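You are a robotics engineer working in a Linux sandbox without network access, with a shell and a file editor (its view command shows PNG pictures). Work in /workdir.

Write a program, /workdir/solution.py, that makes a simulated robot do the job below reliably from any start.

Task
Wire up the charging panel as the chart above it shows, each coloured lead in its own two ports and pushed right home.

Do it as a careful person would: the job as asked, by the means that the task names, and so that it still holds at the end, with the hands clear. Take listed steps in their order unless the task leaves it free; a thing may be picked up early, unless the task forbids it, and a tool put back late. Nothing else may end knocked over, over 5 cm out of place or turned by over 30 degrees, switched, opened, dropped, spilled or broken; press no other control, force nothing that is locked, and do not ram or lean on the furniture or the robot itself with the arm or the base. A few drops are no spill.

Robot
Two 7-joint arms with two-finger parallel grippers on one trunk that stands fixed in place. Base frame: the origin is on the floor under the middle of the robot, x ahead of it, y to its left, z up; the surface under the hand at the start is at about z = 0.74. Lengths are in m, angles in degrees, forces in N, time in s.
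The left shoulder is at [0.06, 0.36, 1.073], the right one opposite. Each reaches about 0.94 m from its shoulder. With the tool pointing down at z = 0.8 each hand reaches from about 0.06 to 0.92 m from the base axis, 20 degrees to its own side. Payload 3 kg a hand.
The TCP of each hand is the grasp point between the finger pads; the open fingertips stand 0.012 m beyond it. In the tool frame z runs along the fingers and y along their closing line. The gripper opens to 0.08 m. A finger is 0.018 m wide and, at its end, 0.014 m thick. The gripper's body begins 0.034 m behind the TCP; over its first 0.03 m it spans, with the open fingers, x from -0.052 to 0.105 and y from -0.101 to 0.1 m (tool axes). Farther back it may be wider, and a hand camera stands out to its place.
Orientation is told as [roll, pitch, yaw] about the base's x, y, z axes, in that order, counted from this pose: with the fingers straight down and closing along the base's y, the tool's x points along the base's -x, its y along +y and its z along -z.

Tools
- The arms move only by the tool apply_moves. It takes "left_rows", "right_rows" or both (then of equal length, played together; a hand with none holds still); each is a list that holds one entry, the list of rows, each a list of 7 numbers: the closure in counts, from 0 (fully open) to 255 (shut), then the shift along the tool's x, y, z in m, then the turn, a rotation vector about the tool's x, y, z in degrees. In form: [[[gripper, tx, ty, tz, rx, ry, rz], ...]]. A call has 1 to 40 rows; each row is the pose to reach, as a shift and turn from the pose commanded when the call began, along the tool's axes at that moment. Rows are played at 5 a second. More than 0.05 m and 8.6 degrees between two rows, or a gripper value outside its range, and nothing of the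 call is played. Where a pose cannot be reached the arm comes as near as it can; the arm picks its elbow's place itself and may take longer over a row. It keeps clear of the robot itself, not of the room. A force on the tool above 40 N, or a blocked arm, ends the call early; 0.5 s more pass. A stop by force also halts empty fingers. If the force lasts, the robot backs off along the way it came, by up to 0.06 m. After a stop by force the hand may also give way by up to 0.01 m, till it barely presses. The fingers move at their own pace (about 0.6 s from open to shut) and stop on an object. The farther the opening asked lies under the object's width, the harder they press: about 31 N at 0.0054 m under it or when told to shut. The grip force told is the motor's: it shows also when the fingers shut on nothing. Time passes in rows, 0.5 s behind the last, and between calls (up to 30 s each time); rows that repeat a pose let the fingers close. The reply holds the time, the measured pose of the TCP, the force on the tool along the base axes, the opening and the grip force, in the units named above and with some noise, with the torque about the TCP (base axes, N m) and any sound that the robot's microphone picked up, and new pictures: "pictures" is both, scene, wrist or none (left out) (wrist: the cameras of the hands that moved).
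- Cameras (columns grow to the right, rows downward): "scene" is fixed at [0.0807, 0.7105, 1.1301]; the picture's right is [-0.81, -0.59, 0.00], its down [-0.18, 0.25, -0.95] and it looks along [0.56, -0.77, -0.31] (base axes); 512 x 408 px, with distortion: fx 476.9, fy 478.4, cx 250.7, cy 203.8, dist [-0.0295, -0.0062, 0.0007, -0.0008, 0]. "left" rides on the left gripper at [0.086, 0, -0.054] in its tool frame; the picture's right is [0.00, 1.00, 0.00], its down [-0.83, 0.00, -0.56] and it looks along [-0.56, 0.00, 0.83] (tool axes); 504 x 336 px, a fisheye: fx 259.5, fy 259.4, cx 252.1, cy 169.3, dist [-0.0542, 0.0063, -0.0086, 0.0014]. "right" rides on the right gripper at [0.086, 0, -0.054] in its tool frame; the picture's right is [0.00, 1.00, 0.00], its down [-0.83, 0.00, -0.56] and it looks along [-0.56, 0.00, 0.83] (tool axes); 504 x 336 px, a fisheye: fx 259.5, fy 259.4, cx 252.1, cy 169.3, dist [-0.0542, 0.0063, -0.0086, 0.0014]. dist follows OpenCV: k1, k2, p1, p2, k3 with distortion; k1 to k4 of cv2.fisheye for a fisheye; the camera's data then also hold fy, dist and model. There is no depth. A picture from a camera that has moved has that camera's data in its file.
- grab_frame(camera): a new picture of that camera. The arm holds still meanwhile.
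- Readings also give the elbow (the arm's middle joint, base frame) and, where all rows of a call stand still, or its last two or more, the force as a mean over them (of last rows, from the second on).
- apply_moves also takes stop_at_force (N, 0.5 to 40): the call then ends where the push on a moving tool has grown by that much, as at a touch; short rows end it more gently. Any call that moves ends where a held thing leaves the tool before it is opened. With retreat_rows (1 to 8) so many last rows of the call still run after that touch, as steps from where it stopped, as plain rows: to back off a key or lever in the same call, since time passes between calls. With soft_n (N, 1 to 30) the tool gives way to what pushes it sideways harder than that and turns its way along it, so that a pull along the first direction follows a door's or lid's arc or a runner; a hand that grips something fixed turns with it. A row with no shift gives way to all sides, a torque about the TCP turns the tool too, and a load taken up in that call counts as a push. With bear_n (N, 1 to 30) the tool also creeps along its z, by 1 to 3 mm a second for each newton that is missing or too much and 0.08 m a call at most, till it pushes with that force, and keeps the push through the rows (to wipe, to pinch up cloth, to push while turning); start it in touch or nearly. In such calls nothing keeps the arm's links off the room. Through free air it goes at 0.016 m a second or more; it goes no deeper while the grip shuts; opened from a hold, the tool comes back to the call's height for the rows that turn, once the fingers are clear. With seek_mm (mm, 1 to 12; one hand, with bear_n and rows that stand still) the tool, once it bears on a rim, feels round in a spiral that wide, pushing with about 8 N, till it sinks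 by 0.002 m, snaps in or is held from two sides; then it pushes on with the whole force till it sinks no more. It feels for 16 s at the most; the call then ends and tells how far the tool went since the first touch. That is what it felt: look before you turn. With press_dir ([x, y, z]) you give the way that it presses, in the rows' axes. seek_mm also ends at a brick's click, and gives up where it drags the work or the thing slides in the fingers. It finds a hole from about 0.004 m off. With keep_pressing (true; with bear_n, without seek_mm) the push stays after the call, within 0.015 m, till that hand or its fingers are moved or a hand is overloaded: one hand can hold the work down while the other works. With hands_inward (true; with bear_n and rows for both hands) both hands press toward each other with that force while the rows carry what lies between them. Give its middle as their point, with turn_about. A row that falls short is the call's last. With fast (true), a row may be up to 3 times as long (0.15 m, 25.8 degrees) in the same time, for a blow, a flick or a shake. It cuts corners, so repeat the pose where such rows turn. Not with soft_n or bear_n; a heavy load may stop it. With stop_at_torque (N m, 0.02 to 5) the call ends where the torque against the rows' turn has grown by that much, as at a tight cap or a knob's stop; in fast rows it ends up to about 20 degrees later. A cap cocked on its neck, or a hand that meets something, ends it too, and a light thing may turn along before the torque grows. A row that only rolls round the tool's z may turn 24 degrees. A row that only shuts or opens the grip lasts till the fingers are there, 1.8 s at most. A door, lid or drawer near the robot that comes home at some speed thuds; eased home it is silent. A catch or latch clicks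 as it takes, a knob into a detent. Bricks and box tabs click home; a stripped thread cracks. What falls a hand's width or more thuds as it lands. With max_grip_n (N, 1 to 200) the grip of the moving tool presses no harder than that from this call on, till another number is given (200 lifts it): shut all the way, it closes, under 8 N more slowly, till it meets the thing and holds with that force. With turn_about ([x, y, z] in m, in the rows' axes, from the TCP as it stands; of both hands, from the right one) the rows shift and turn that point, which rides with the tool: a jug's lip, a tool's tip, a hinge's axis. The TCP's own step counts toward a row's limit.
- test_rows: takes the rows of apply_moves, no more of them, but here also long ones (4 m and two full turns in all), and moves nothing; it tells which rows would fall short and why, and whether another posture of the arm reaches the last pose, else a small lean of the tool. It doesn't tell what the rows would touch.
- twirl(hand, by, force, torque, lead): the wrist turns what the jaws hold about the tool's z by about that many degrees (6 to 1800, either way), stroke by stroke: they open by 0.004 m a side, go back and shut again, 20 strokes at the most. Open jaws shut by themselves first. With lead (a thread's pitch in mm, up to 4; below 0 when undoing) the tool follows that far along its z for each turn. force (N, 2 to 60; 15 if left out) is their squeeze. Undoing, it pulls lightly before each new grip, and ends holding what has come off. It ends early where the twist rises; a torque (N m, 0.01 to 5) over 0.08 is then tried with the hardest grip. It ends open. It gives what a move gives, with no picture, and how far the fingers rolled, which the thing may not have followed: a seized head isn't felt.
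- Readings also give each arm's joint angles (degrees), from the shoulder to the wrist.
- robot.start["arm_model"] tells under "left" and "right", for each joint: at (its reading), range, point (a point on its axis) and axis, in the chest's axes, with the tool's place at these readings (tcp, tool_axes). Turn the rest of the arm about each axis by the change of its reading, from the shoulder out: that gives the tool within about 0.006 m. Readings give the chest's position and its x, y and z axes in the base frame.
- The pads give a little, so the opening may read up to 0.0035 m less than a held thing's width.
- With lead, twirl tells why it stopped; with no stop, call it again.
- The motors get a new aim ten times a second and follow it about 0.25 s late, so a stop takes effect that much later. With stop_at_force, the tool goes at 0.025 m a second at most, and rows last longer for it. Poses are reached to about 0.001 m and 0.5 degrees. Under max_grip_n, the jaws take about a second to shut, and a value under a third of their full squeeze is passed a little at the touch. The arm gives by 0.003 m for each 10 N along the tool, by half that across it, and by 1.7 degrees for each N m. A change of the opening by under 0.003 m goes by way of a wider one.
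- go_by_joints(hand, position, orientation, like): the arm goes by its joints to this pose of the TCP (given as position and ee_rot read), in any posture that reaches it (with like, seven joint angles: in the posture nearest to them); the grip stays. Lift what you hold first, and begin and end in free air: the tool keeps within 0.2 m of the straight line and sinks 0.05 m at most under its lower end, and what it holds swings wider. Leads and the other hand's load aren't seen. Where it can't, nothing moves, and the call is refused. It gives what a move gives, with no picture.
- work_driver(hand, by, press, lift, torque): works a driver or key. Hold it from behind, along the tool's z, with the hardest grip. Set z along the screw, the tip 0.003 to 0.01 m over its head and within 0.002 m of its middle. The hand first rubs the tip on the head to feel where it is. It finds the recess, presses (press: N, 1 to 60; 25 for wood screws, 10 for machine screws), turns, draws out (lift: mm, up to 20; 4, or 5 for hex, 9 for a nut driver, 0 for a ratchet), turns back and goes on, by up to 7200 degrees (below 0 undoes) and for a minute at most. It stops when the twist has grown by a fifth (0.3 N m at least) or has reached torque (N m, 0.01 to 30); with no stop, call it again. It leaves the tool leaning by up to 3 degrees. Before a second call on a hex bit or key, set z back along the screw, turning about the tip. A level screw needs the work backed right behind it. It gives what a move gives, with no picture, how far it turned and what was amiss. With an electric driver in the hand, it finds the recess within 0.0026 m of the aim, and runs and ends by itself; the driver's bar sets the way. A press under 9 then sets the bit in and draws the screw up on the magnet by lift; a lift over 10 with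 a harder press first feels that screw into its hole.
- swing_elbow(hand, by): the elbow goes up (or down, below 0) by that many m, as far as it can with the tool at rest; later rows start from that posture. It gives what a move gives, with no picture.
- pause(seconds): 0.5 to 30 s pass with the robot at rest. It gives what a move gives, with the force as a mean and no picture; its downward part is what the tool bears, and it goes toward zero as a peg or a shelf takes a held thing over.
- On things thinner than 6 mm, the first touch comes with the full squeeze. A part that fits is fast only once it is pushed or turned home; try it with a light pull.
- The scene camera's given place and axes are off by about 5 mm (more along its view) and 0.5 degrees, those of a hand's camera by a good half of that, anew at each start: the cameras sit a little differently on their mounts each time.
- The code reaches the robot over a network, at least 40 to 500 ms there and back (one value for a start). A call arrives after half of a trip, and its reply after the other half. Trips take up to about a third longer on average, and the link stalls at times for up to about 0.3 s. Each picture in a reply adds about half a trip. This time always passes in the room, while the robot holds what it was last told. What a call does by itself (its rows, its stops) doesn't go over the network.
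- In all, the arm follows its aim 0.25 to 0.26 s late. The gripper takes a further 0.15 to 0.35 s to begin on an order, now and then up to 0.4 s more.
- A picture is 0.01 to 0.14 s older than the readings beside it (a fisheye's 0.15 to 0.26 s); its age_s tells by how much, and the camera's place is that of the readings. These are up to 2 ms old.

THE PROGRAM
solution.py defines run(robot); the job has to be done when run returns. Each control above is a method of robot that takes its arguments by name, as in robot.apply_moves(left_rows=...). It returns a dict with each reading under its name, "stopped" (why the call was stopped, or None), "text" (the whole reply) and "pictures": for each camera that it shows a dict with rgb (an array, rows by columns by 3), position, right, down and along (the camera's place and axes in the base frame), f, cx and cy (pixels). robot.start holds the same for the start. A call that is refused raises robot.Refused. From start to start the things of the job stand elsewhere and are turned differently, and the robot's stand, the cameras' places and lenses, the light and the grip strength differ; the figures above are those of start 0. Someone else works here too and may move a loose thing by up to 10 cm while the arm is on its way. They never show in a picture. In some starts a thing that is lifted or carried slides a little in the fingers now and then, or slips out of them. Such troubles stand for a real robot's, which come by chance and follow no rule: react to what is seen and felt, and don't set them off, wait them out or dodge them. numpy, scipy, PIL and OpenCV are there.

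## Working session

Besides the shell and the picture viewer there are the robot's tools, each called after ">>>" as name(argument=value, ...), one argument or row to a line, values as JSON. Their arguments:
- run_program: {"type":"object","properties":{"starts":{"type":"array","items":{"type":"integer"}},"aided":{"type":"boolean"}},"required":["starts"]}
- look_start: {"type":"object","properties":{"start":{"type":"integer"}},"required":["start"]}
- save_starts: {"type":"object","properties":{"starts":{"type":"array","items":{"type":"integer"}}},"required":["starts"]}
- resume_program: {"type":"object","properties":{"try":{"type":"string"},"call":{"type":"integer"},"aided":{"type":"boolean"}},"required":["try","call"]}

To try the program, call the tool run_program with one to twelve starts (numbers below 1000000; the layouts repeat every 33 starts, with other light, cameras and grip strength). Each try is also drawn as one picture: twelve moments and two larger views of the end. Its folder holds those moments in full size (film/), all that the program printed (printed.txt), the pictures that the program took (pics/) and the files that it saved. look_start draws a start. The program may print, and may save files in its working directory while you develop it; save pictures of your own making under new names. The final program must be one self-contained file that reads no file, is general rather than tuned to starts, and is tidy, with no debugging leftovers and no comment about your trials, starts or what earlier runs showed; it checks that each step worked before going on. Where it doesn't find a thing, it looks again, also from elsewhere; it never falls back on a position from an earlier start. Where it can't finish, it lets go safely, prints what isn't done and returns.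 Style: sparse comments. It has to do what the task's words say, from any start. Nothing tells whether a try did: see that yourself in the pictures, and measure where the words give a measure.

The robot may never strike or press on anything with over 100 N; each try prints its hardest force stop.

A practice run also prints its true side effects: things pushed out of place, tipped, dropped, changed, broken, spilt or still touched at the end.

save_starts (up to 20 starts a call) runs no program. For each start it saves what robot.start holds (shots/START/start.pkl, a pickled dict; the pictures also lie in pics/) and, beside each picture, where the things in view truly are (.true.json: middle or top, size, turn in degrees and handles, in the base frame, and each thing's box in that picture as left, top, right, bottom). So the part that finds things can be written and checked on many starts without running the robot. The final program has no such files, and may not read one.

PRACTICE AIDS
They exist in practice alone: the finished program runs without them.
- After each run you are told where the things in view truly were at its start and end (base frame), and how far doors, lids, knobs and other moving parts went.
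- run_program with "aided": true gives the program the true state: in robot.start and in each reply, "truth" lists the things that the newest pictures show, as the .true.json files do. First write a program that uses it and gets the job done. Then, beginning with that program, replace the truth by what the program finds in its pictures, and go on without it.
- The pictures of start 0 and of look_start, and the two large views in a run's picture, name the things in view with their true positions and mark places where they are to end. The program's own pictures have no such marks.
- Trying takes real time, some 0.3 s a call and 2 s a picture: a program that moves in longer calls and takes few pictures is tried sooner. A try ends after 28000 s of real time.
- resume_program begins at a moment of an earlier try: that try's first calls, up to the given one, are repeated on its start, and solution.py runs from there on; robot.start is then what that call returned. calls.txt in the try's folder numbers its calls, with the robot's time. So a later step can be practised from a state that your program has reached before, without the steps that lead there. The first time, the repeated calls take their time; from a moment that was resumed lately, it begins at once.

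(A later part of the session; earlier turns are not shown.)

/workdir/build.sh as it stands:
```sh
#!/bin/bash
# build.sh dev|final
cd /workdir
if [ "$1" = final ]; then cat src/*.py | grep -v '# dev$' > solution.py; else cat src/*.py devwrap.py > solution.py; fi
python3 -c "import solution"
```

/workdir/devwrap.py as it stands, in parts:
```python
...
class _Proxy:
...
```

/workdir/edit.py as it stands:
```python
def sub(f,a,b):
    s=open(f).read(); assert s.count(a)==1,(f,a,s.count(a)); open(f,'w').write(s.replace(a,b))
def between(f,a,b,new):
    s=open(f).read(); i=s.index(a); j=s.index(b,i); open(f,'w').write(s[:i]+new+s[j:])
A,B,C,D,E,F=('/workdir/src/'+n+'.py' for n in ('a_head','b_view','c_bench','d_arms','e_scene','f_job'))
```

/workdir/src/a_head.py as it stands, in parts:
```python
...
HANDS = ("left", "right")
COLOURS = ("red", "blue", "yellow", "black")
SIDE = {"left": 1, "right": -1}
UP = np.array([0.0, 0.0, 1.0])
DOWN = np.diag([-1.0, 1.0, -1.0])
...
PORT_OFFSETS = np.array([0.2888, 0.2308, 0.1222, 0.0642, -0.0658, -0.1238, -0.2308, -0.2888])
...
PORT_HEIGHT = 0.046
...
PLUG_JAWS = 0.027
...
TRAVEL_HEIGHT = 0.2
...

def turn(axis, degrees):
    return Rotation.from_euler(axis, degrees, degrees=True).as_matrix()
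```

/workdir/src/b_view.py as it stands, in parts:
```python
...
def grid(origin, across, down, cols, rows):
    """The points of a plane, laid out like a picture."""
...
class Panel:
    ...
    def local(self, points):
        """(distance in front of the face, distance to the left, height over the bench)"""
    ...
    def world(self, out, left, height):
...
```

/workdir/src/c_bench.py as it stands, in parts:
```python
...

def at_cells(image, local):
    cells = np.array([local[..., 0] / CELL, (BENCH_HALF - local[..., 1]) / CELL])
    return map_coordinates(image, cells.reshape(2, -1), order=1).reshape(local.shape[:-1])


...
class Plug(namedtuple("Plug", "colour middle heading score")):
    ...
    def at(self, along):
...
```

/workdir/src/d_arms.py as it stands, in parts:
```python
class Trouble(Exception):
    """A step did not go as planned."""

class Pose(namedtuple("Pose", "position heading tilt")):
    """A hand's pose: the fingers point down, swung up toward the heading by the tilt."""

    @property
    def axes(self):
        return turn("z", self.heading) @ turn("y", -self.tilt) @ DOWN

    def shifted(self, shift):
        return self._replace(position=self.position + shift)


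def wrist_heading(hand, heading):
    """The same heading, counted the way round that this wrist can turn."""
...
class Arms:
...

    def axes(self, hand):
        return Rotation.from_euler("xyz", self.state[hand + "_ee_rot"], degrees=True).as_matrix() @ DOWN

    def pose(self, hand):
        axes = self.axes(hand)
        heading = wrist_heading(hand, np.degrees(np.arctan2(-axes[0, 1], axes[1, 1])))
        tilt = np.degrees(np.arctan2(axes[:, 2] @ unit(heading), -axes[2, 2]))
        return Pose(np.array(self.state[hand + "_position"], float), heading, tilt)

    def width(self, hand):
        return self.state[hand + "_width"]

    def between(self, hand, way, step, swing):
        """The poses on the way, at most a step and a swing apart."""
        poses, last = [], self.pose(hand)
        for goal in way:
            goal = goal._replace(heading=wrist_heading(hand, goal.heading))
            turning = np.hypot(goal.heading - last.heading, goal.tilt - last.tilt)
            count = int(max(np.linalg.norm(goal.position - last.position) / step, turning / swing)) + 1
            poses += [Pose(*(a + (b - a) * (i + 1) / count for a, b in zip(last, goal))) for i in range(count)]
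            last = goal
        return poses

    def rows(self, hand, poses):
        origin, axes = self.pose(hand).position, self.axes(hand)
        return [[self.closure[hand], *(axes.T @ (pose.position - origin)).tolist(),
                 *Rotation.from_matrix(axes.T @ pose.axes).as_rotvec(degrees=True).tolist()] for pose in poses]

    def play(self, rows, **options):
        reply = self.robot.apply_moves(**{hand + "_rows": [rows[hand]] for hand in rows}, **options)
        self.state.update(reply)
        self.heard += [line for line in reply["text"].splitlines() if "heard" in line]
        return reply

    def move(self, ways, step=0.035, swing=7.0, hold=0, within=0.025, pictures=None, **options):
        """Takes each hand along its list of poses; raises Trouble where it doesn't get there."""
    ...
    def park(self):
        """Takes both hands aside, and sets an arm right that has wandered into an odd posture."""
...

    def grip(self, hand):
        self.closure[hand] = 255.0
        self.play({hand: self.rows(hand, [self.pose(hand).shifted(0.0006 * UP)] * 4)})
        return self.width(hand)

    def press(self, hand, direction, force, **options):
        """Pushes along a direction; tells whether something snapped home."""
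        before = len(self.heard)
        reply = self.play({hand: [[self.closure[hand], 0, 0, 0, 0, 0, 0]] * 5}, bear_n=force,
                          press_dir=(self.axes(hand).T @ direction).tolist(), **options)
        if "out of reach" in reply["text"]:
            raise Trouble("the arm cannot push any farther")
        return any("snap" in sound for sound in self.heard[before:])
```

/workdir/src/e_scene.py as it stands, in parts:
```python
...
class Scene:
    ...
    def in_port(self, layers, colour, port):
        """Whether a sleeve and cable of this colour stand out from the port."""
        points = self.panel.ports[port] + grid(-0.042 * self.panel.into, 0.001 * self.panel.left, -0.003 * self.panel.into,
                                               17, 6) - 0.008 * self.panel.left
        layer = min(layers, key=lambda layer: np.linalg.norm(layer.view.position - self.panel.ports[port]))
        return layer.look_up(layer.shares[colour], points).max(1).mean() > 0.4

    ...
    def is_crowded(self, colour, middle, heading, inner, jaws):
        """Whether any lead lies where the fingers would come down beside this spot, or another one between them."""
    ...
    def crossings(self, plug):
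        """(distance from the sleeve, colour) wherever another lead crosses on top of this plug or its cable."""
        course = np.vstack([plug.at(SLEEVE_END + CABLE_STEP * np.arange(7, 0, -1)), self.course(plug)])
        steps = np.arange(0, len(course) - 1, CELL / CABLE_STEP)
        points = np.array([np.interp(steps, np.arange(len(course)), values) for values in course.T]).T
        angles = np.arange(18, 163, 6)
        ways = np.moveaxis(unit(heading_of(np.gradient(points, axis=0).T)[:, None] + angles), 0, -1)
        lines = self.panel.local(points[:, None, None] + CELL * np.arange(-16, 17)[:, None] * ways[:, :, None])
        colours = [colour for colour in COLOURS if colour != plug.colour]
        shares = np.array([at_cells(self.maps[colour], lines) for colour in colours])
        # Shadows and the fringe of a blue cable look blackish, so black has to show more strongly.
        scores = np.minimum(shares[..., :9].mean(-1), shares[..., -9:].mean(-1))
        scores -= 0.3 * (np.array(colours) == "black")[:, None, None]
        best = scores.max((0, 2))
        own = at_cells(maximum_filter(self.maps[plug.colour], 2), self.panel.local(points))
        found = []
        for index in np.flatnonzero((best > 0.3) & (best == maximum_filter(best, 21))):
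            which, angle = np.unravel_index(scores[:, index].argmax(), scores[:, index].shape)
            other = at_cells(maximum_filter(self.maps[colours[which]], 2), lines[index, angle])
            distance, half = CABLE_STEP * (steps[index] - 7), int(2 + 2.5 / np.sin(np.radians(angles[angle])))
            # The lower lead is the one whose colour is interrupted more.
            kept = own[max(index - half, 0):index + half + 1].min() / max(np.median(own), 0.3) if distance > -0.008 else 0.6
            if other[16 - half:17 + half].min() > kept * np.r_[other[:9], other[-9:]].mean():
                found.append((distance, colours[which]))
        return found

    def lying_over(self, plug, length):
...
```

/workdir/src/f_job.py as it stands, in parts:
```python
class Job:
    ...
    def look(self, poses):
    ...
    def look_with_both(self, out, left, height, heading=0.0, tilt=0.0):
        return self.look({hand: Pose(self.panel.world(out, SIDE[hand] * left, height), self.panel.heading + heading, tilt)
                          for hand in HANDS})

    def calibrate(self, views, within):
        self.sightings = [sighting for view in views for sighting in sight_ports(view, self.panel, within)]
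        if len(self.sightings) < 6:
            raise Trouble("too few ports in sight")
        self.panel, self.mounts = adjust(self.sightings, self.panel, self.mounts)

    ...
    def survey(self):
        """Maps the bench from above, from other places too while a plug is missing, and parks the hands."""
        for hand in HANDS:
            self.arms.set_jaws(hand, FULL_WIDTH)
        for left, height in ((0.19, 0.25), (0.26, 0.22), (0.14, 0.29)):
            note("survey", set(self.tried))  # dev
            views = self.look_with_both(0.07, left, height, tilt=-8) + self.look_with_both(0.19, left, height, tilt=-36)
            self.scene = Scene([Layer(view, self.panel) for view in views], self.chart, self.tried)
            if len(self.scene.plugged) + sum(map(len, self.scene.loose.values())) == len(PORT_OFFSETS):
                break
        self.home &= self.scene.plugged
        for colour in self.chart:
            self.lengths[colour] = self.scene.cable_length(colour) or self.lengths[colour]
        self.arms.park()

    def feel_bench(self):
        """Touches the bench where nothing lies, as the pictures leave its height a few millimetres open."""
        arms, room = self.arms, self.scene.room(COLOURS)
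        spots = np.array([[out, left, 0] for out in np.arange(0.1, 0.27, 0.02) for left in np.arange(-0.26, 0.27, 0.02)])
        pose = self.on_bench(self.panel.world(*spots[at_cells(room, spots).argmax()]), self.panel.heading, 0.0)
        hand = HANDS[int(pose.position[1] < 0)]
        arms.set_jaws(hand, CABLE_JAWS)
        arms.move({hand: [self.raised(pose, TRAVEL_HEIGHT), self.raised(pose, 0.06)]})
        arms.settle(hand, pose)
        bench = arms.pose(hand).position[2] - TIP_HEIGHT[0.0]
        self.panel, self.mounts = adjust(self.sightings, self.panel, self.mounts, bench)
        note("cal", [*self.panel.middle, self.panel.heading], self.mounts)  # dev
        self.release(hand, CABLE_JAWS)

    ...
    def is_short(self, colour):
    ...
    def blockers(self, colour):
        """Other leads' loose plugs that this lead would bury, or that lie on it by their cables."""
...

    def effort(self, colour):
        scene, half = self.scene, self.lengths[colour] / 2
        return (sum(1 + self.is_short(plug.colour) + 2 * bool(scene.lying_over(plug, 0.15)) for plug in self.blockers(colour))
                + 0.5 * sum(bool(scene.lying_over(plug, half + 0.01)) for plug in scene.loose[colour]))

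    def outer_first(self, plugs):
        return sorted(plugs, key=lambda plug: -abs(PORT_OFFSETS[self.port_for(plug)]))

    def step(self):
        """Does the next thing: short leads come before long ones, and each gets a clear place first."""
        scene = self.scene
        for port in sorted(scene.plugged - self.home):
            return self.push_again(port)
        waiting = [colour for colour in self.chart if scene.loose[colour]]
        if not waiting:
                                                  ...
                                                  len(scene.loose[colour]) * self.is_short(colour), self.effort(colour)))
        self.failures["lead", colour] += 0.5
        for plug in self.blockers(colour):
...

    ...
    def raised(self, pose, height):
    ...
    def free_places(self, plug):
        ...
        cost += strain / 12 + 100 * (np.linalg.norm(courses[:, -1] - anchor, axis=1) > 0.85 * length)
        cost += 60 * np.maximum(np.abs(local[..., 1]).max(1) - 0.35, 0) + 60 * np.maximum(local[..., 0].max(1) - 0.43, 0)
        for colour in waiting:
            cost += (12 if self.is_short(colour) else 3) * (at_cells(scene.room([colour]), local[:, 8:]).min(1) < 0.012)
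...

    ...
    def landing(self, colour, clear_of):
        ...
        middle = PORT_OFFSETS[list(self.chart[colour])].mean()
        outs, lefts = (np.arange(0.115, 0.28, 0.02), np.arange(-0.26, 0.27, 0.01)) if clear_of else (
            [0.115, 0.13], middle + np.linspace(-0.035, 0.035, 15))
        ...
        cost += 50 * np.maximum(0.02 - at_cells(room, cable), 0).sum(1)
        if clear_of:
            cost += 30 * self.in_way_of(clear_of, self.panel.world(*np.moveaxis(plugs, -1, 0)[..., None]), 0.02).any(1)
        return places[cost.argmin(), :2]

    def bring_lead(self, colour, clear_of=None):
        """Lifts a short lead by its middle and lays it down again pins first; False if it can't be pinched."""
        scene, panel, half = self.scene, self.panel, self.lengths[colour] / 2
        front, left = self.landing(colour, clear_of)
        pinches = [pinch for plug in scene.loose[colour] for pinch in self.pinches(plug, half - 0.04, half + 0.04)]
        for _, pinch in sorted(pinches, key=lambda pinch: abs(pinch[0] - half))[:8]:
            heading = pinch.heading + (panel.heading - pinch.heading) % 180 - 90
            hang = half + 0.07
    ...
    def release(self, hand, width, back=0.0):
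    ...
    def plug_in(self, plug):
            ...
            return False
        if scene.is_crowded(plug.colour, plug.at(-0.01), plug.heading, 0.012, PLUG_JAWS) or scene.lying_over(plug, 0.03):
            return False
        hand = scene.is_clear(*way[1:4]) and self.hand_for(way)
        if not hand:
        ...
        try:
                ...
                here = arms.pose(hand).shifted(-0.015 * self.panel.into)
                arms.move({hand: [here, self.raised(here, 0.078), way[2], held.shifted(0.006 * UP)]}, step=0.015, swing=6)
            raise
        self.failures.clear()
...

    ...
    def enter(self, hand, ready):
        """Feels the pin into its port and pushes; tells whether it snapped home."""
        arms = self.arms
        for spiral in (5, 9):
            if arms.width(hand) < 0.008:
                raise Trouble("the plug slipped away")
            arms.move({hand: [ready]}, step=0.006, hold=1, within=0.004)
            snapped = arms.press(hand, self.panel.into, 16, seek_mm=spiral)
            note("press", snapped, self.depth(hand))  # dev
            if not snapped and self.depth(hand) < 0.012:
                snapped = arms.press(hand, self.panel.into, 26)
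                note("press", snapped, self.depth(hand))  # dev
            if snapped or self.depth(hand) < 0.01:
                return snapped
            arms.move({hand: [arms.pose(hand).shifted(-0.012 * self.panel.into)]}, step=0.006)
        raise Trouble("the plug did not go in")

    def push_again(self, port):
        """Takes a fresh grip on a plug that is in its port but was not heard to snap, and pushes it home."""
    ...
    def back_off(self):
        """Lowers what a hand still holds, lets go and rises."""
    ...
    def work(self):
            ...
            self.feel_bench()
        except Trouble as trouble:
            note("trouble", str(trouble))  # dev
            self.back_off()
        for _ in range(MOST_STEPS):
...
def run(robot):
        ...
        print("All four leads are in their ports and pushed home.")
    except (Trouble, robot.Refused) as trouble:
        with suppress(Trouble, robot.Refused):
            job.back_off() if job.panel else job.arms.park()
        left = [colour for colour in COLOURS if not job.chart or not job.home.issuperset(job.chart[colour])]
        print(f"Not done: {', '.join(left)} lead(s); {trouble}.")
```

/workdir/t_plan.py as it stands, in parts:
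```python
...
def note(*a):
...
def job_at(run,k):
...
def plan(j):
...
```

```bash
cd /workdir && cp -r src src_015 && cat > /tmp/e1.py <<'E'
from edit import *
# poses carry their roll
between(D,'class Pose(','    def shifted','''class Pose(namedtuple("Pose", "position heading tilt roll", defaults=[0.0])):
    """A hand's pose: the fingers point down, swung up toward the heading by the tilt."""

    @property
    def axes(self):
        return Rotation.from_euler("xyz", [self.roll, -self.tilt, self.heading], degrees=True).as_matrix() @ DOWN

''')
between(D,'    def axes(self, hand):','    def width(','''    def pose(self, hand):
        roll, pitch, yaw = self.state[hand + "_ee_rot"]
        return Pose(np.array(self.state[hand + "_position"], float), wrist_heading(hand, yaw), -pitch, roll)

''')
sub(D,'turning = np.hypot(goal.heading - last.heading, goal.tilt - last.tilt)','turning = np.linalg.norm(np.subtract(goal[1:], last[1:]))')
sub(D,'origin, axes = self.pose(hand).position, self.axes(hand)','origin, axes = self.pose(hand).position, self.pose(hand).axes')
sub(D,'(self.axes(hand).T @ direction)','(self.pose(hand).axes.T @ direction)')
between(A,'\n\ndef turn(axis','ZZZ' if 0 else '\n',  '') if 0 else None
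s=open(A).read(); i=s.index('\n\ndef turn(axis'); open(A,'w').write(s[:i])
between(D,'    def grip(self','    def press(','''    def grip(self, hand):
        """Shuts the fingers just off the bench, and again if a force stop halted them."""
        self.closure[hand] = 255.0
        for _ in range(2):
            if not self.play({hand: self.rows(hand, [self.pose(hand).shifted(0.0006 * UP)] * 4)})["stopped"]:
                break
        return self.width(hand)

''')
between(D,'    def play(self','        self.state.update(reply)','''    def play(self, rows, **options):
        try:
            reply = self.robot.apply_moves(**{hand + "_rows": [rows[hand]] for hand in rows}, **options)
        except self.robot.Refused as refusal:
            raise Trouble(f"a move was refused: {refusal}") from refusal
''')
# long lines
between(E,'        points = self.panel.ports[port] + grid(','        layer = min(','''        corner = self.panel.world(0.042, PORT_OFFSETS[port] - 0.008, PORT_HEIGHT)
        points = grid(corner, 0.001 * self.panel.left, -0.003 * self.panel.into, 17, 6)
''')
between(E,'            kept = own[','            if other[16','''            stretch = own[max(index - half, 0):index + half + 1]
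            kept = stretch.min() / max(np.median(own), 0.3) if distance > -0.008 else 0.6
''')
between(F,'        return self.look({hand: Pose(self.panel.world(out, SIDE','\n    def calibrate','''        places = {hand: self.panel.world(out, SIDE[hand] * left, height) for hand in HANDS}
        return self.look({hand: Pose(places[hand], self.panel.heading + heading, tilt) for hand in HANDS})
''')
sub(F,'''spots = np.array([[out, left, 0] for out in np.arange(0.1, 0.27, 0.02) for left in np.arange(-0.26, 0.27, 0.02)])''',
'''spots = bench_spots(np.arange(0.1, 0.27, 0.02), np.arange(-0.26, 0.27, 0.02))''')
sub(C,'def at_cells(','''def bench_spots(outs, lefts):
    return np.array([[out, left, 0.0] for out in outs for left in lefts])


def at_cells(''')
between(F,'    def effort(self','    def outer_first','''    def effort(self, colour):
        scene, half = self.scene, self.lengths[colour] / 2
        clearing = sum(1 + self.is_short(plug.colour) + 2 * bool(scene.lying_over(plug, 0.15))
                       for plug in self.blockers(colour))
        return clearing + 0.5 * sum(bool(scene.lying_over(plug, half + 0.01)) for plug in scene.loose[colour])

    def turn_of(self, colour):
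        """Sorts the leads: stubborn ones last, short ones before long ones, and then the easiest first."""
        short, loose = self.is_short(colour), len(self.scene.loose[colour])
        return self.failures["lead", colour] // 4, not short, loose * short, self.effort(colour)

''')
between(F,'        """Does the next thing','        self.failures["lead", colour] += 0.5','''        """Does the next thing; each lead gets a clear place before it is plugged in."""
        scene = self.scene
        if scene.plugged - self.home:
            self.push_again(min(scene.plugged - self.home))
            return
        waiting = [colour for colour in self.chart if scene.loose[colour]]
        if not waiting:
            raise Trouble("a plug is nowhere to be seen")
        colour = min(waiting, key=self.turn_of)
''')
sub(F,'''        cost += 60 * np.maximum(np.abs(local[..., 1]).max(1) - 0.35, 0) + 60 * np.maximum(local[..., 0].max(1) - 0.43, 0)
''','''        cost += 60 * np.maximum(np.abs(local[..., :2]).max(1) - [0.43, 0.35], 0).sum(1)
''')
between(F,'        outs, lefts = (np.arange(0.115','        if clear_of:\n            cost += 30','''        if clear_of:
            places = bench_spots(np.arange(0.115, 0.28, 0.02), np.arange(-0.26, 0.27, 0.01))
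        else:
            places = bench_spots([0.115, 0.13], middle + np.linspace(-0.035, 0.035, 15))
        room = self.scene.room([other for other in COLOURS if other != colour])
        plugs = places[:, None] + bench_spots([-0.025, 0, 0.025], [-0.042, 0.042])
        cable = places[:, None] + np.vstack([bench_spots([0.07, 0.11], [-0.038, 0.038]), [0.135, 0, 0]])
        cost = 20 * np.linalg.norm(places - [0.115, middle, 0], axis=1)
        cost += 100 * np.maximum(0.045 - at_cells(room, plugs), 0).sum(1)
        cost += 50 * np.maximum(0.02 - at_cells(room, cable), 0).sum(1)
''')
sub(F,'''        if scene.is_crowded(plug.colour, plug.at(-0.01), plug.heading, 0.012, PLUG_JAWS) or scene.lying_over(plug, 0.03):
            return False
''','''        crowded = scene.is_crowded(plug.colour, plug.at(-0.01), plug.heading, 0.012, PLUG_JAWS)
        if crowded or scene.lying_over(plug, 0.03):
            return False
''')
sub(F,'''                arms.move({hand: [here, self.raised(here, 0.078), way[2], held.shifted(0.006 * UP)]}, step=0.015, swing=6)
''','''                way_back = [here, self.raised(here, 0.078), way[2], held.shifted(0.006 * UP)]
                arms.move({hand: way_back}, step=0.015, swing=6)
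''')
between(F,'        arms = self.arms\n        for hand in HANDS:\n            pose = arms.pose(hand)','        arms.park()\n\n    def work','''        arms = self.arms
        for hand in HANDS if self.panel else ():
            pose = arms.pose(hand)
            out, _, height = self.panel.local(pose.position)
            with suppress(Trouble):
                if arms.closure[hand] == 255 and arms.width(hand) > 0.001 and out > 0.075 and height > 0.025:
                    arms.move({hand: [self.raised(pose, 0.02)]}, step=0.005, stop_at_force=4)
            for _ in range(6):
                low = self.panel.local(arms.pose(hand).position)[2] < TRAVEL_HEIGHT - 0.03
                if low or arms.closure[hand] == 255:
                    with suppress(Trouble):
                        self.release(hand, PLUG_JAWS, 0.008)
''')
sub(F,'''    except (Trouble, robot.Refused) as trouble:
        with suppress(Trouble, robot.Refused):
            job.back_off() if job.panel else job.arms.park()
''','''    except Trouble as trouble:
        job.back_off()
''')
E
python3 /tmp/e1.py 2>&1 || PYTHONPATH=/workdir python3 /tmp/e1.py; grep -n 'turn(' src/*.py; tail -8 src/a_head.py; awk 'length>120{print FILENAME":"FNR": "length}' src/*.py; ./build.sh dev
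```

```text
def unit(degrees):
    return np.array([np.cos(np.radians(degrees)), np.sin(np.radians(degrees)), np.zeros_like(degrees)])


def wrap(degrees):
    return (degrees + 180.0) % 360.0 - 180.0
```

```bash
cd /workdir && cat > devfault.py <<'E'


# ---- development: drops made on purpose, to test the recovery ----
import random
_plain_getattr = _Proxy.__getattr__
def _faulty(s, name):
    call = _plain_getattr(s, name)
    if name != "apply_moves":
        return call
    def apply_moves(**kw):
        if not hasattr(s, "_rng") or callable(s._rng):
            s.__dict__["_rng"] = random.Random(int(1e4 * (s.start["left_position"][0] + s.start["right_position"][2])))
            s.__dict__["_n"] = 0
        keys = [k for k in kw if k.endswith("_rows")]
        rows = kw[keys[0]][0]
        hand = keys[0][:-5]
        last = [e for e in _LOG if e[0] in ("apply_moves", "start")][-1][2]
        carrying = len(keys) == 1 and rows[0][0] == 255 and 0.001 < last[hand + "_width"] < 0.016 and "bear_n" not in kw
        if carrying and len(rows) > 4 and np.linalg.norm(rows[-1][1:4]) > 0.025 and s._n < 5 and s._rng.random() < 0.2:
            s.__dict__["_n"] += 1
            cut = s._rng.randrange(2, len(rows) + 1)
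            opened = 255 * (1 - (last[hand + "_width"] + 0.012) / 0.08)
            part = [list(r) for r in rows[:cut]] + [[opened] + list(rows[cut - 1][1:])] * 4
            call(**{keys[0]: [part[-40:]]})
            res = call(**{keys[0]: [[[255, 0, 0, 0, 0, 0, 0]] * 4]})
            note("trouble", f"DROP w{last[hand + '_width']:.3f} at {np.round(res[hand + '_position'], 2).tolist()}")
            res["stopped"] = "dropped"
            return res
        return call(**kw)
    return apply_moves
_Proxy.__getattr__ = _faulty
E
cat > build.sh <<'E'
#!/bin/bash
# build.sh dev|fault|final
cd /workdir
if [ "$1" = final ]; then cat src/*.py | grep -v '# dev$' > solution.py
elif [ "$1" = fault ]; then cat src/*.py devwrap.py devfault.py > solution.py
else cat src/*.py devwrap.py > solution.py; fi
python3 -c "import solution"
E
./build.sh fault; cat t_log.py; cat > /tmp/t7.py <<'E'
import sys; sys.path.insert(0,'/workdir')
from t_plan import *
for run,k in (('015_start9',1),('015_start9',2),('015_start29',6),('015_start30',10)):
    j=job_at(run,k); print(run,k,str(plan(j))[:100], j.scene.plugged)
E
python3 /tmp/t7.py
```

```text
from dev import *
exec(source('abc'))
def things(r):
    t=r.get('truth') or []
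    return t if isinstance(t,list) else t['things']
def summary(run,verbose):
    run=glob.glob(f'runs/{run}')[0]; L=pickle.load(open(run+'/log.pkl','rb')); t=0; n=0; out=[]; last=None; ns=-1
    for e in L:
        if e[0]=='note':
            a=e[1]
            if a[0]=='survey': ns+=1
            elif a[0]=='act':
                if a[1]=='cable': out.append(f'\n #{ns} c{n} t{t:.0f} cable {a[2]} {a[3][0]} {np.round(a[4][0][:2],2)}->{np.round(a[4][-1][:2],2)} h{a[4][1][2]:.2f}')
                else: out.append(f'\n #{ns} c{n} t{t:.0f} '+' '.join(str(x) for x in a[1:]))
            elif a[0]=='press': out.append(f' [{"snap" if a[1] else "no"} {1e3*a[2]:.1f}]')
            elif a[0]=='fit':
                q=Plug(*a[2]); T=[x for x in things(last) if x['name']==q.colour+' banana plug']
                out.append(f' fit{q.score:.2f}')
                if T and verbose:
                    tt=min(T,key=lambda t:np.linalg.norm(t['centre']-q.at(0.009))); d=1e3*(q.at(0.009)-tt['centre'])
                    out.append('(%.1f %.1f %.1f %.0f)'%(d@q.axis,d@unit(q.heading+90),d[2],(q.heading-tt['yaw'])%180-90))
            elif a[0]=='unfold': out.append(' U'+a[1][0])
            elif a[0]!='cal': out.append(' !! '+' '.join(str(x)[:90] for x in a[1:]))
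        else:
            n+=e[0]!='start'; r=e[2]; t=r.get('time_s',t)
            if r.get('pictures'): last=r
            st=r.get('stopped') or ''
            if st and 'as much as was asked' not in st and 'it sank and' not in st: out.append(' <'+st[:70].replace('the force on the tool passed its limit at','F').replace('stopped in ','')[:42]+'>')
            for l in r.get('text','').split('\n'):
                if 'heard' in l and 'snap' not in l: out.append(' {'+l[-25:]+'}')
    print(run[5:],f'{t:.0f}s',open(run+'/printed.txt').read().strip()[-300:],''.join(out))
if __name__=='__main__':
    for a in sys.argv[1:]:
        for r in sorted(glob.glob(f'runs/{a}')): summary(r[5:],True)
015_start9 1 ('act', 'cable', 'black', 'right', [array([ 0.189, -0.134,  0.012]), array([ 0.189, -0.134,  0.068]) set()
015_start9 2 ('act', 'cable', 'blue', 'right', [array([0.231, 0.073, 0.012]), array([0.231, 0.073, 0.285]), array set()
015_start29 6 ('act', 'cable', 'black', 'right', [array([ 0.138, -0.205,  0.012]), array([ 0.138, -0.205,  0.068]) {0, 1, 2}
015_start30 10 ('act', 'cable', 'yellow', 'left', [array([0.264, 0.328, 0.012]), array([0.264, 0.328, 0.022]), arra {1, 2, 5, 6, 7}
```

>>> run_program(
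  starts=[0,1,3,6,9,15,19,24,29,30],
  aided=true,
)

```text
start 0: the program ran to its end; ended at 923 s after 397 calls; force stops 0; side effects: none; picture: runs/016_start0/film.png
truly, at the start (base frame, m): red patch lead middle [0.574, 0.032, 0.743]; red banana plug middle [0.681, 0.039, 0.747], turned 69.0 degrees; red banana plug middle [0.659, -0.044, 0.747], turned 70.0 degrees; yellow patch lead middle [0.514, 0.363, 0.743]; yellow banana plug middle [0.68, 0.36, 0.747], turned 61.0 degrees; yellow banana plug middle [0.605, 0.224, 0.747], turned 61.0 degrees; blue patch lead middle [0.544, 0.119, 0.745]; blue banana plug middle [0.644, 0.163, 0.747], turned 90.0 degrees; blue banana plug middle [0.65, 0.074, 0.747], turned 86.0 degrees; black patch lead middle [0.49, -0.218, 0.743]; black banana plug middle [0.605, -0.098, 0.747], turned 108.0 degrees; black banana plug middle [0.653, -0.246, 0.747], turned 108.0 degrees; wire guard middle [0.61, 0.54, 0.783], turned 90.0 degrees; swivel hook middle [0.505, 0.545, 0.767], turned -90.0 degrees; wet cell middle [0.55, -0.402, 0.792], turned -94.0 degrees; wet cell middle [0.655, -0.402, 0.792], turned -88.0 degrees
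truly, at the end (base frame, m): red patch lead middle [0.643, 0.249, 0.769]; red banana plug middle [0.743, 0.304, 0.786], turned 90.0 degrees; red banana plug middle [0.743, 0.195, 0.786], turned 90.0 degrees; yellow patch lead middle [0.63, 0.186, 0.76]; yellow banana plug middle [0.743, 0.362, 0.786], turned 90.0 degrees; yellow banana plug middle [0.743, 0.007, 0.786], turned 90.0 degrees; blue patch lead middle [0.642, -0.104, 0.775]; blue banana plug middle [0.743, -0.051, 0.786], turned 90.0 degrees; blue banana plug middle [0.743, -0.158, 0.786], turned 90.0 degrees; black patch lead middle [0.629, -0.04, 0.76]; black banana plug middle [0.743, 0.137, 0.786], turned 90.0 degrees; black banana plug middle [0.743, -0.216, 0.786], turned 90.0 degrees; bulb middle [0.51, 0.65, 0.773], turned 90.0 degrees; lamp globe middle [0.675, 0.625, 0.774], turned 90.0 degrees; blue cell carrier middle [0.645, -0.722, 0.812], turned -90.0 degrees; wire guard middle [0.61, 0.54, 0.783], turned 90.0 degrees
All four leads are in their ports and pushed home.

start 1: the program ran to its end; ended at 1380 s after 497 calls; force stops 0; side effects: none; picture: runs/016_start1/film.png
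truly, at the start (base frame, m): red patch lead middle [0.588, -0.021, 0.743]; red banana plug middle [0.7, -0.027, 0.747], turned 67.0 degrees; red banana plug middle [0.664, -0.099, 0.747], turned 65.0 degrees; yellow patch lead middle [0.564, 0.206, 0.743]; yellow banana plug middle [0.682, 0.323, 0.747], turned 107.0 degrees; yellow banana plug middle [0.727, 0.174, 0.747], turned 107.0 degrees; blue patch lead middle [0.648, 0.056, 0.743]; blue banana plug middle [0.749, 0.099, 0.747], turned 90.0 degrees; blue banana plug middle [0.752, 0.019, 0.747], turned 94.0 degrees; black patch lead middle [0.58, -0.183, 0.743]; black banana plug middle [0.732, -0.118, 0.747], turned 85.0 degrees; black banana plug middle [0.718, -0.273, 0.747], turned 85.0 degrees; wet cell middle [0.6, -0.452, 0.792], turned -94.0 degrees; wet cell middle [0.705, -0.452, 0.792], turned -88.0 degrees
truly, at the end (base frame, m): red patch lead middle [0.657, 0.208, 0.743]; red banana plug middle [0.766, 0.255, 0.748], turned 91.0 degrees; red banana plug middle [0.75, 0.138, 0.748], turned 76.0 degrees; yellow patch lead middle [0.489, 0.21, 0.743]; yellow banana plug middle [0.682, 0.323, 0.748], turned 109.0 degrees; yellow banana plug middle [0.562, 0.08, 0.748], turned 83.0 degrees; blue patch lead middle [0.648, 0.056, 0.743]; blue banana plug middle [0.749, 0.098, 0.748], turned 90.0 degrees; blue banana plug middle [0.752, 0.019, 0.748], turned 93.0 degrees; black patch lead middle [0.58, -0.183, 0.743]; black banana plug middle [0.732, -0.118, 0.747], turned 85.0 degrees; black banana plug middle [0.718, -0.273, 0.747], turned 85.0 degrees; bulb middle [0.56, 0.6, 0.773], turned 90.0 degrees; wet cell middle [0.6, -0.537, 0.792], turned -87.0 degrees; blue cell carrier middle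 [0.695, -0.772, 0.812], turned -90.0 degrees; lamp globe middle [0.725, 0.575, 0.774], turned 90.0 degrees
Not done: red, blue, yellow, black lead(s); too many steps failed.

start 3: the program ran to its end; ended at 881 s after 356 calls; force stops 0; side effects: none; picture: runs/016_start3/film.png
truly, at the start (base frame, m): red patch lead middle [0.618, -0.177, 0.743]; red banana plug middle [0.672, -0.081, 0.747], turned 130.0 degrees; red banana plug middle [0.723, -0.143, 0.747], turned 130.0 degrees; yellow patch lead middle [0.577, 0.259, 0.743]; yellow banana plug middle [0.74, 0.287, 0.747], turned 71.0 degrees; yellow banana plug middle [0.69, 0.139, 0.747], turned 71.0 degrees; blue patch lead middle [0.616, 0.057, 0.743]; blue banana plug middle [0.725, 0.077, 0.747], turned 79.0 degrees; blue banana plug middle [0.71, -0.002, 0.747], turned 79.0 degrees; black patch lead middle [0.539, -0.33, 0.743]; black banana plug middle [0.659, -0.216, 0.747], turned 105.0 degrees; black banana plug middle [0.7, -0.366, 0.747], turned 105.0 degrees; wire guard middle [0.66, 0.44, 0.783], turned 90.0 degrees; swivel hook middle [0.555, 0.445, 0.767], turned -90.0 degrees; wet cell middle [0.6, -0.502, 0.792], turned -94.0 degrees
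truly, at the end (base frame, m): red patch lead middle [0.691, 0.151, 0.777]; red banana plug middle [0.793, 0.204, 0.786], turned 90.0 degrees; red banana plug middle [0.793, 0.095, 0.786], turned 90.0 degrees; yellow patch lead middle [0.68, 0.084, 0.759]; yellow banana plug middle [0.793, 0.262, 0.786], turned 90.0 degrees; yellow banana plug middle [0.793, -0.093, 0.786], turned 90.0 degrees; blue patch lead middle [0.695, -0.206, 0.764]; blue banana plug middle [0.793, -0.151, 0.786], turned 90.0 degrees; blue banana plug middle [0.793, -0.258, 0.786], turned 90.0 degrees; black patch lead middle [0.679, -0.143, 0.76]; black banana plug middle [0.793, 0.037, 0.786], turned 91.0 degrees; black banana plug middle [0.793, -0.316, 0.786], turned 90.0 degrees; wet cell middle [0.6, -0.587, 0.792], turned -87.0 degrees; bulb middle [0.56, 0.55, 0.773], turned 90.0 degrees; wet cell middle [0.6, -0.502, 0.792], turned -94.0 degrees; dry cell middle [0.59, 0.84, 0.765], turned -65.0 degrees
All four leads are in their ports and pushed home.

start 6: the program ran to its end; ended at 922 s after 348 calls; force stops 0; side effects: none; picture: runs/016_start6/film.png
truly, at the start (base frame, m): red patch lead middle [0.475, -0.08, 0.744]; red banana plug middle [0.584, -0.066, 0.748], turned 77.0 degrees; red banana plug middle [0.565, -0.144, 0.747], turned 76.0 degrees; yellow patch lead middle [0.533, 0.18, 0.743]; yellow banana plug middle [0.697, 0.206, 0.747], turned 71.0 degrees; yellow banana plug middle [0.646, 0.059, 0.747], turned 71.0 degrees; blue patch lead middle [0.563, -0.036, 0.743]; blue banana plug middle [0.672, -0.018, 0.747], turned 78.0 degrees; blue banana plug middle [0.655, -0.096, 0.747], turned 78.0 degrees; black patch lead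 middle [0.449, -0.225, 0.743]; black banana plug middle [0.614, -0.208, 0.747], turned 68.0 degrees; black banana plug middle [0.555, -0.352, 0.747], turned 68.0 degrees; swivel hook middle [0.505, 0.345, 0.767], turned -90.0 degrees; wet cell middle [0.55, -0.603, 0.792], turned -94.0 degrees; wet cell middle [0.655, -0.602, 0.792], turned -88.0 degrees; wire guard middle [0.61, 0.34, 0.783], turned 90.0 degrees
truly, at the end (base frame, m): red patch lead middle [0.641, 0.049, 0.777]; red banana plug middle [0.743, 0.104, 0.786], turned 90.0 degrees; red banana plug middle [0.743, -0.006, 0.786], turned 90.0 degrees; yellow patch lead middle [0.63, -0.014, 0.764]; yellow banana plug middle [0.743, -0.193, 0.786], turned -90.0 degrees; yellow banana plug middle [0.743, 0.161, 0.786], turned -90.0 degrees; blue patch lead middle [0.641, -0.305, 0.778]; blue banana plug middle [0.743, -0.251, 0.786], turned 90.0 degrees; blue banana plug middle [0.743, -0.358, 0.786], turned 90.0 degrees; black patch lead middle [0.629, -0.24, 0.759]; black banana plug middle [0.743, -0.063, 0.786], turned 90.0 degrees; black banana plug middle [0.743, -0.417, 0.786], turned 90.0 degrees; wet cell middle [0.55, -0.687, 0.792], turned -87.0 degrees; wet cell middle [0.55, -0.603, 0.792], turned -94.0 degrees; dry cell middle [0.54, 0.74, 0.765], turned -65.0 degrees; wet cell middle [0.655, -0.687, 0.792], turned 86.0 degrees
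All four leads are in their ports and pushed home.

start 9: the program ran to its end; ended at 1357 s after 495 calls; force stops 0; side effects: none; picture: runs/016_start9/film.png
truly, at the start (base frame, m): red patch lead middle [0.579, -0.173, 0.743]; red banana plug middle [0.689, -0.159, 0.747], turned 76.0 degrees; red banana plug middle [0.669, -0.237, 0.747], turned 76.0 degrees; yellow patch lead middle [0.576, 0.04, 0.744]; yellow banana plug middle [0.692, 0.157, 0.747], turned 108.0 degrees; yellow banana plug middle [0.74, 0.008, 0.747], turned 106.0 degrees; blue patch lead middle [0.622, -0.06, 0.744]; blue banana plug middle [0.729, -0.035, 0.748], turned 81.0 degrees; blue banana plug middle [0.719, -0.115, 0.747], turned 83.0 degrees; black patch lead middle [0.488, -0.278, 0.743]; black banana plug middle [0.653, -0.289, 0.747], turned 58.0 degrees; black banana plug middle [0.57, -0.421, 0.747], turned 58.0 degrees; swivel hook middle [0.555, 0.345, 0.767], turned -90.0 degrees; wire guard middle [0.66, 0.34, 0.783], turned 90.0 degrees; wet cell middle [0.6, -0.603, 0.792], turned -94.0 degrees; bulb middle [0.56, 0.45, 0.773], turned 90.0 degrees
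truly, at the end (base frame, m): red patch lead middle [0.483, -0.121, 0.744]; red banana plug middle [0.6, -0.116, 0.747], turned -77.0 degrees; red banana plug middle [0.56, -0.115, 0.752], turned -112.0 degrees; yellow patch lead middle [0.523, 0.043, 0.743]; yellow banana plug middle [0.69, 0.158, 0.748], turned 116.0 degrees; yellow banana plug middle [0.637, -0.036, 0.748], turned 93.0 degrees; blue patch lead middle [0.68, -0.324, 0.759]; blue banana plug middle [0.763, -0.24, 0.748], turned 114.0 degrees; blue banana plug middle [0.793, -0.359, 0.786], turned 90.0 degrees; black patch lead middle [0.432, -0.222, 0.744]; black banana plug middle [0.538, -0.081, 0.748], turned 90.0 degrees; black banana plug middle [0.564, -0.417, 0.748], turned 40.0 degrees; wet cell middle [0.6, -0.687, 0.792], turned -87.0 degrees; wet cell middle [0.6, -0.603, 0.792], turned -94.0 degrees; dry cell middle [0.59, 0.74, 0.765], turned -65.0 degrees; wet cell middle [0.705, -0.687, 0.792], turned 86.0 degrees
Not done: red, blue, yellow, black lead(s); too many steps failed.

start 15: the program ran to its end; ended at 1002 s after 367 calls; force stops 2, the hardest at 40 N; side effects: none; picture: runs/016_start15/film.png
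truly, at the start (base frame, m): red patch lead middle [0.508, -0.142, 0.743]; red banana plug middle [0.602, -0.083, 0.747], turned 101.0 degrees; red banana plug middle [0.617, -0.162, 0.747], turned 101.0 degrees; yellow patch lead middle [0.551, 0.092, 0.744]; yellow banana plug middle [0.695, 0.172, 0.747], turned 91.0 degrees; yellow banana plug middle [0.7, 0.016, 0.747], turned 90.0 degrees; blue patch lead middle [0.602, 0.022, 0.743]; blue banana plug middle [0.706, 0.061, 0.747], turned 89.0 degrees; blue banana plug middle [0.705, -0.019, 0.747], turned 89.0 degrees; black patch lead middle [0.53, -0.401, 0.743]; black banana plug middle [0.674, -0.318, 0.747], turned 92.0 degrees; black banana plug middle [0.678, -0.474, 0.747], turned 92.0 degrees; swivel hook middle [0.505, 0.345, 0.767], turned -90.0 degrees
truly, at the end (base frame, m): red patch lead middle [0.641, 0.051, 0.778]; red banana plug middle [0.743, 0.104, 0.786], turned 90.0 degrees; red banana plug middle [0.743, -0.005, 0.786], turned 90.0 degrees; yellow patch lead middle [0.64, -0.004, 0.771]; yellow banana plug middle [0.743, 0.162, 0.786], turned 91.0 degrees; yellow banana plug middle [0.742, -0.193, 0.786], turned 90.0 degrees; blue patch lead middle [0.646, -0.298, 0.768]; blue banana plug middle [0.743, -0.358, 0.786], turned -89.0 degrees; blue banana plug middle [0.743, -0.251, 0.786], turned -90.0 degrees; black patch lead middle [0.629, -0.242, 0.759]; black banana plug middle [0.743, -0.063, 0.786], turned 90.0 degrees; black banana plug middle [0.743, -0.416, 0.786], turned 90.0 degrees; wet cell middle [0.55, -0.687, 0.792], turned -87.0 degrees; wet cell middle [0.55, -0.602, 0.792], turned -94.0 degrees; wet cell middle [0.655, -0.687, 0.792], turned 86.0 degrees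; dry cell middle [0.54, 0.74, 0.765], turned -65.0 degrees
All four leads are in their ports and pushed home.

start 19: the program ran to its end; ended at 840 s after 308 calls; force stops 1, the hardest at 40 N; side effects: none; picture: runs/016_start19/film.png
truly, at the start (base frame, m): red patch lead middle [0.61, -0.13, 0.745]; red banana plug middle [0.715, -0.095, 0.747], turned 87.0 degrees; red banana plug middle [0.71, -0.175, 0.747], turned 87.0 degrees; yellow patch lead middle [0.559, 0.162, 0.743]; yellow banana plug middle [0.703, 0.243, 0.747], turned 91.0 degrees; yellow banana plug middle [0.706, 0.087, 0.747], turned 91.0 degrees; blue patch lead middle [0.638, -0.063, 0.743]; blue banana plug middle [0.712, 0.02, 0.747], turned 116.0 degrees; blue banana plug middle [0.748, -0.052, 0.747], turned 117.0 degrees; black patch lead middle [0.51, -0.263, 0.743]; black banana plug middle [0.674, -0.239, 0.747], turned 70.0 degrees; black banana plug middle [0.621, -0.386, 0.747], turned 70.0 degrees; wire guard middle [0.66, 0.39, 0.783], turned 90.0 degrees; swivel hook middle [0.555, 0.395, 0.767], turned -90.0 degrees; lamp globe middle [0.725, 0.475, 0.774], turned 90.0 degrees; bulb middle [0.56, 0.5, 0.773], turned 90.0 degrees
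truly, at the end (base frame, m): red patch lead middle [0.691, 0.099, 0.782]; red banana plug middle [0.793, 0.154, 0.786], turned 90.0 degrees; red banana plug middle [0.793, 0.044, 0.786], turned 90.0 degrees; yellow patch lead middle [0.679, 0.035, 0.76]; yellow banana plug middle [0.793, 0.211, 0.786], turned 90.0 degrees; yellow banana plug middle [0.793, -0.143, 0.786], turned 90.0 degrees; blue patch lead middle [0.691, -0.256, 0.777]; blue banana plug middle [0.793, -0.201, 0.786], turned 90.0 degrees; blue banana plug middle [0.793, -0.308, 0.786], turned 90.0 degrees; black patch lead middle [0.679, -0.19, 0.759]; black banana plug middle [0.793, -0.013, 0.786], turned 90.0 degrees; black banana plug middle [0.793, -0.366, 0.786], turned 90.0 degrees; wet cell middle [0.6, -0.637, 0.792], turned -87.0 degrees; wet cell middle [0.6, -0.553, 0.792], turned -94.0 degrees; dry cell middle [0.59, 0.79, 0.765], turned -65.0 degrees; wet cell middle [0.705, -0.637, 0.792], turned 86.0 degrees
All four leads are in their ports and pushed home.

start 24: the program ran to its end; ended at 1045 s after 413 calls; force stops 1, the hardest at 40 N; side effects: none; picture: runs/016_start24/film.png
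truly, at the start (base frame, m): red patch lead middle [0.515, 0.045, 0.743]; red banana plug middle [0.617, 0.087, 0.747], turned 91.0 degrees; red banana plug middle [0.619, 0.007, 0.747], turned 91.0 degrees; yellow patch lead middle [0.528, 0.288, 0.743]; yellow banana plug middle [0.694, 0.284, 0.747], turned 60.0 degrees; yellow banana plug middle [0.617, 0.148, 0.747], turned 60.0 degrees; blue patch lead middle [0.589, 0.141, 0.743]; blue banana plug middle [0.682, 0.2, 0.747], turned 101.0 degrees; blue banana plug middle [0.698, 0.122, 0.747], turned 101.0 degrees; black patch lead middle [0.451, -0.276, 0.743]; black banana plug middle [0.556, -0.147, 0.747], turned 112.0 degrees; black banana plug middle [0.615, -0.291, 0.747], turned 112.0 degrees; wire guard middle [0.61, 0.49, 0.783], turned 90.0 degrees; swivel hook middle [0.505, 0.495, 0.767], turned -90.0 degrees; lamp globe middle [0.675, 0.575, 0.774], turned 90.0 degrees; bulb middle [0.51, 0.6, 0.773], turned 90.0 degrees
truly, at the end (base frame, m): red patch lead middle [0.641, 0.199, 0.783]; red banana plug middle [0.743, 0.253, 0.786], turned 90.0 degrees; red banana plug middle [0.743, 0.144, 0.786], turned 90.0 degrees; yellow patch lead middle [0.63, 0.135, 0.76]; yellow banana plug middle [0.743, 0.311, 0.786], turned 90.0 degrees; yellow banana plug middle [0.743, -0.043, 0.786], turned 89.0 degrees; blue patch lead middle [0.641, -0.156, 0.777]; blue banana plug middle [0.743, -0.102, 0.786], turned 90.0 degrees; blue banana plug middle [0.743, -0.209, 0.786], turned 90.0 degrees; black patch lead middle [0.629, -0.09, 0.759]; black banana plug middle [0.743, 0.087, 0.786], turned 90.0 degrees; black banana plug middle [0.743, -0.266, 0.786], turned 90.0 degrees; bulb middle [0.51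, 0.6, 0.773], turned 90.0 degrees; wet cell middle [0.55, -0.537, 0.792], turned -87.0 degrees; lamp globe middle [0.675, 0.575, 0.774], turned 90.0 degrees; blue cell carrier middle [0.645, -0.773, 0.812], turned -90.0 degrees
All four leads are in their ports and pushed home.

start 29: the program ran to its end; ended at 1333 s after 464 calls; force stops 0; side effects: none; picture: runs/016_start29/film.png
truly, at the start (base frame, m): red patch lead middle [0.552, -0.052, 0.745]; red banana plug middle [0.661, -0.06, 0.748], turned 64.0 degrees; red banana plug middle [0.63, -0.131, 0.747], turned 66.0 degrees; yellow patch lead middle [0.524, 0.095, 0.744]; yellow banana plug middle [0.671, 0.188, 0.747], turned 96.0 degrees; yellow banana plug middle [0.669, 0.031, 0.747], turned 95.0 degrees; blue patch lead middle [0.576, 0.022, 0.743]; blue banana plug middle [0.673, 0.076, 0.747], turned 98.0 degrees; blue banana plug middle [0.683, -0.004, 0.747], turned 97.0 degrees; black patch lead middle [0.528, -0.325, 0.743]; black banana plug middle [0.661, -0.225, 0.747], turned 99.0 degrees; black banana plug middle [0.684, -0.379, 0.747], turned 99.0 degrees; wet cell middle [0.55, -0.503, 0.792], turned -94.0 degrees; wet cell middle [0.655, -0.502, 0.792], turned -88.0 degrees; wire guard middle [0.61, 0.44, 0.783], turned 90.0 degrees; swivel hook middle [0.505, 0.445, 0.767], turned -90.0 degrees
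truly, at the end (base frame, m): red patch lead middle [0.552, -0.052, 0.745]; red banana plug middle [0.661, -0.06, 0.748], turned 64.0 degrees; red banana plug middle [0.63, -0.131, 0.747], turned 66.0 degrees; yellow patch lead middle [0.552, 0.148, 0.744]; yellow banana plug middle [0.714, 0.264, 0.748], turned 102.0 degrees; yellow banana plug middle [0.67, 0.029, 0.748], turned 88.0 degrees; blue patch lead middle [0.576, 0.022, 0.743]; blue banana plug middle [0.673, 0.076, 0.748], turned 98.0 degrees; blue banana plug middle [0.683, -0.004, 0.748], turned 97.0 degrees; black patch lead middle [0.528, -0.325, 0.743]; black banana plug middle [0.661, -0.225, 0.747], turned 99.0 degrees; black banana plug middle [0.684, -0.379, 0.747], turned 99.0 degrees; wet cell middle [0.55, -0.587, 0.792], turned -87.0 degrees; bulb middle [0.51, 0.55, 0.773], turned 90.0 degrees; wet cell middle [0.655, -0.587, 0.792], turned 86.0 degrees; lamp handle middle [0.68, 0.76, 0.794], turned -78.0 degrees
Not done: red, blue, yellow, black lead(s); too many steps failed.

start 30: the program ran to its end; ended at 1355 s after 475 calls; force stops 0; side effects: none; picture: runs/016_start30/film.png
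truly, at the start (base frame, m): red patch lead middle [0.502, 0.044, 0.743]; red banana plug middle [0.576, 0.124, 0.747], turned 116.0 degrees; red banana plug middle [0.614, 0.053, 0.747], turned 113.0 degrees; yellow patch lead middle [0.549, 0.352, 0.743]; yellow banana plug middle [0.697, 0.427, 0.747], turned 89.0 degrees; yellow banana plug middle [0.693, 0.271, 0.747], turned 89.0 degrees; blue patch lead middle [0.575, 0.113, 0.743]; blue banana plug middle [0.656, 0.165, 0.747], turned 115.0 degrees; blue banana plug middle [0.69, 0.092, 0.747], turned 115.0 degrees; black patch lead middle [0.528, -0.017, 0.744]; black banana plug middle [0.695, -0.027, 0.747], turned 58.0 degrees; black banana plug middle [0.611, -0.159, 0.747], turned 57.0 degrees; wet cell middle [0.55, -0.402, 0.792], turned -94.0 degrees; wet cell middle [0.655, -0.402, 0.792], turned -88.0 degrees; swivel hook middle [0.505, 0.545, 0.767], turned -90.0 degrees; wire guard middle [0.61, 0.54, 0.783], turned 90.0 degrees
truly, at the end (base frame, m): red patch lead middle [0.578, 0.289, 0.747]; red banana plug middle [0.702, 0.297, 0.748], turned 73.0 degrees; red banana plug middle [0.628, 0.183, 0.747], turned 54.0 degrees; yellow patch lead middle [0.548, 0.364, 0.743]; yellow banana plug middle [0.697, 0.426, 0.748], turned 89.0 degrees; yellow banana plug middle [0.666, 0.378, 0.748], turned 132.0 degrees; blue patch lead middle [0.575, 0.113, 0.743]; blue banana plug middle [0.657, 0.163, 0.747], turned 112.0 degrees; blue banana plug middle [0.689, 0.092, 0.748], turned 114.0 degrees; black patch lead middle [0.427, 0.071, 0.743]; black banana plug middle [0.588, -0.026, 0.748], turned 44.0 degrees; black banana plug middle [0.46, -0.043, 0.748], turned 59.0 degrees; bulb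 middle [0.51, 0.65, 0.773], turned 90.0 degrees; lamp globe middle [0.675, 0.625, 0.774], turned 90.0 degrees; blue cell carrier middle [0.645, -0.722, 0.812], turned -90.0 degrees; wire guard middle [0.61, 0.54, 0.783], turned 90.0 degrees
Not done: red, blue, yellow, black lead(s); too many steps failed.
```

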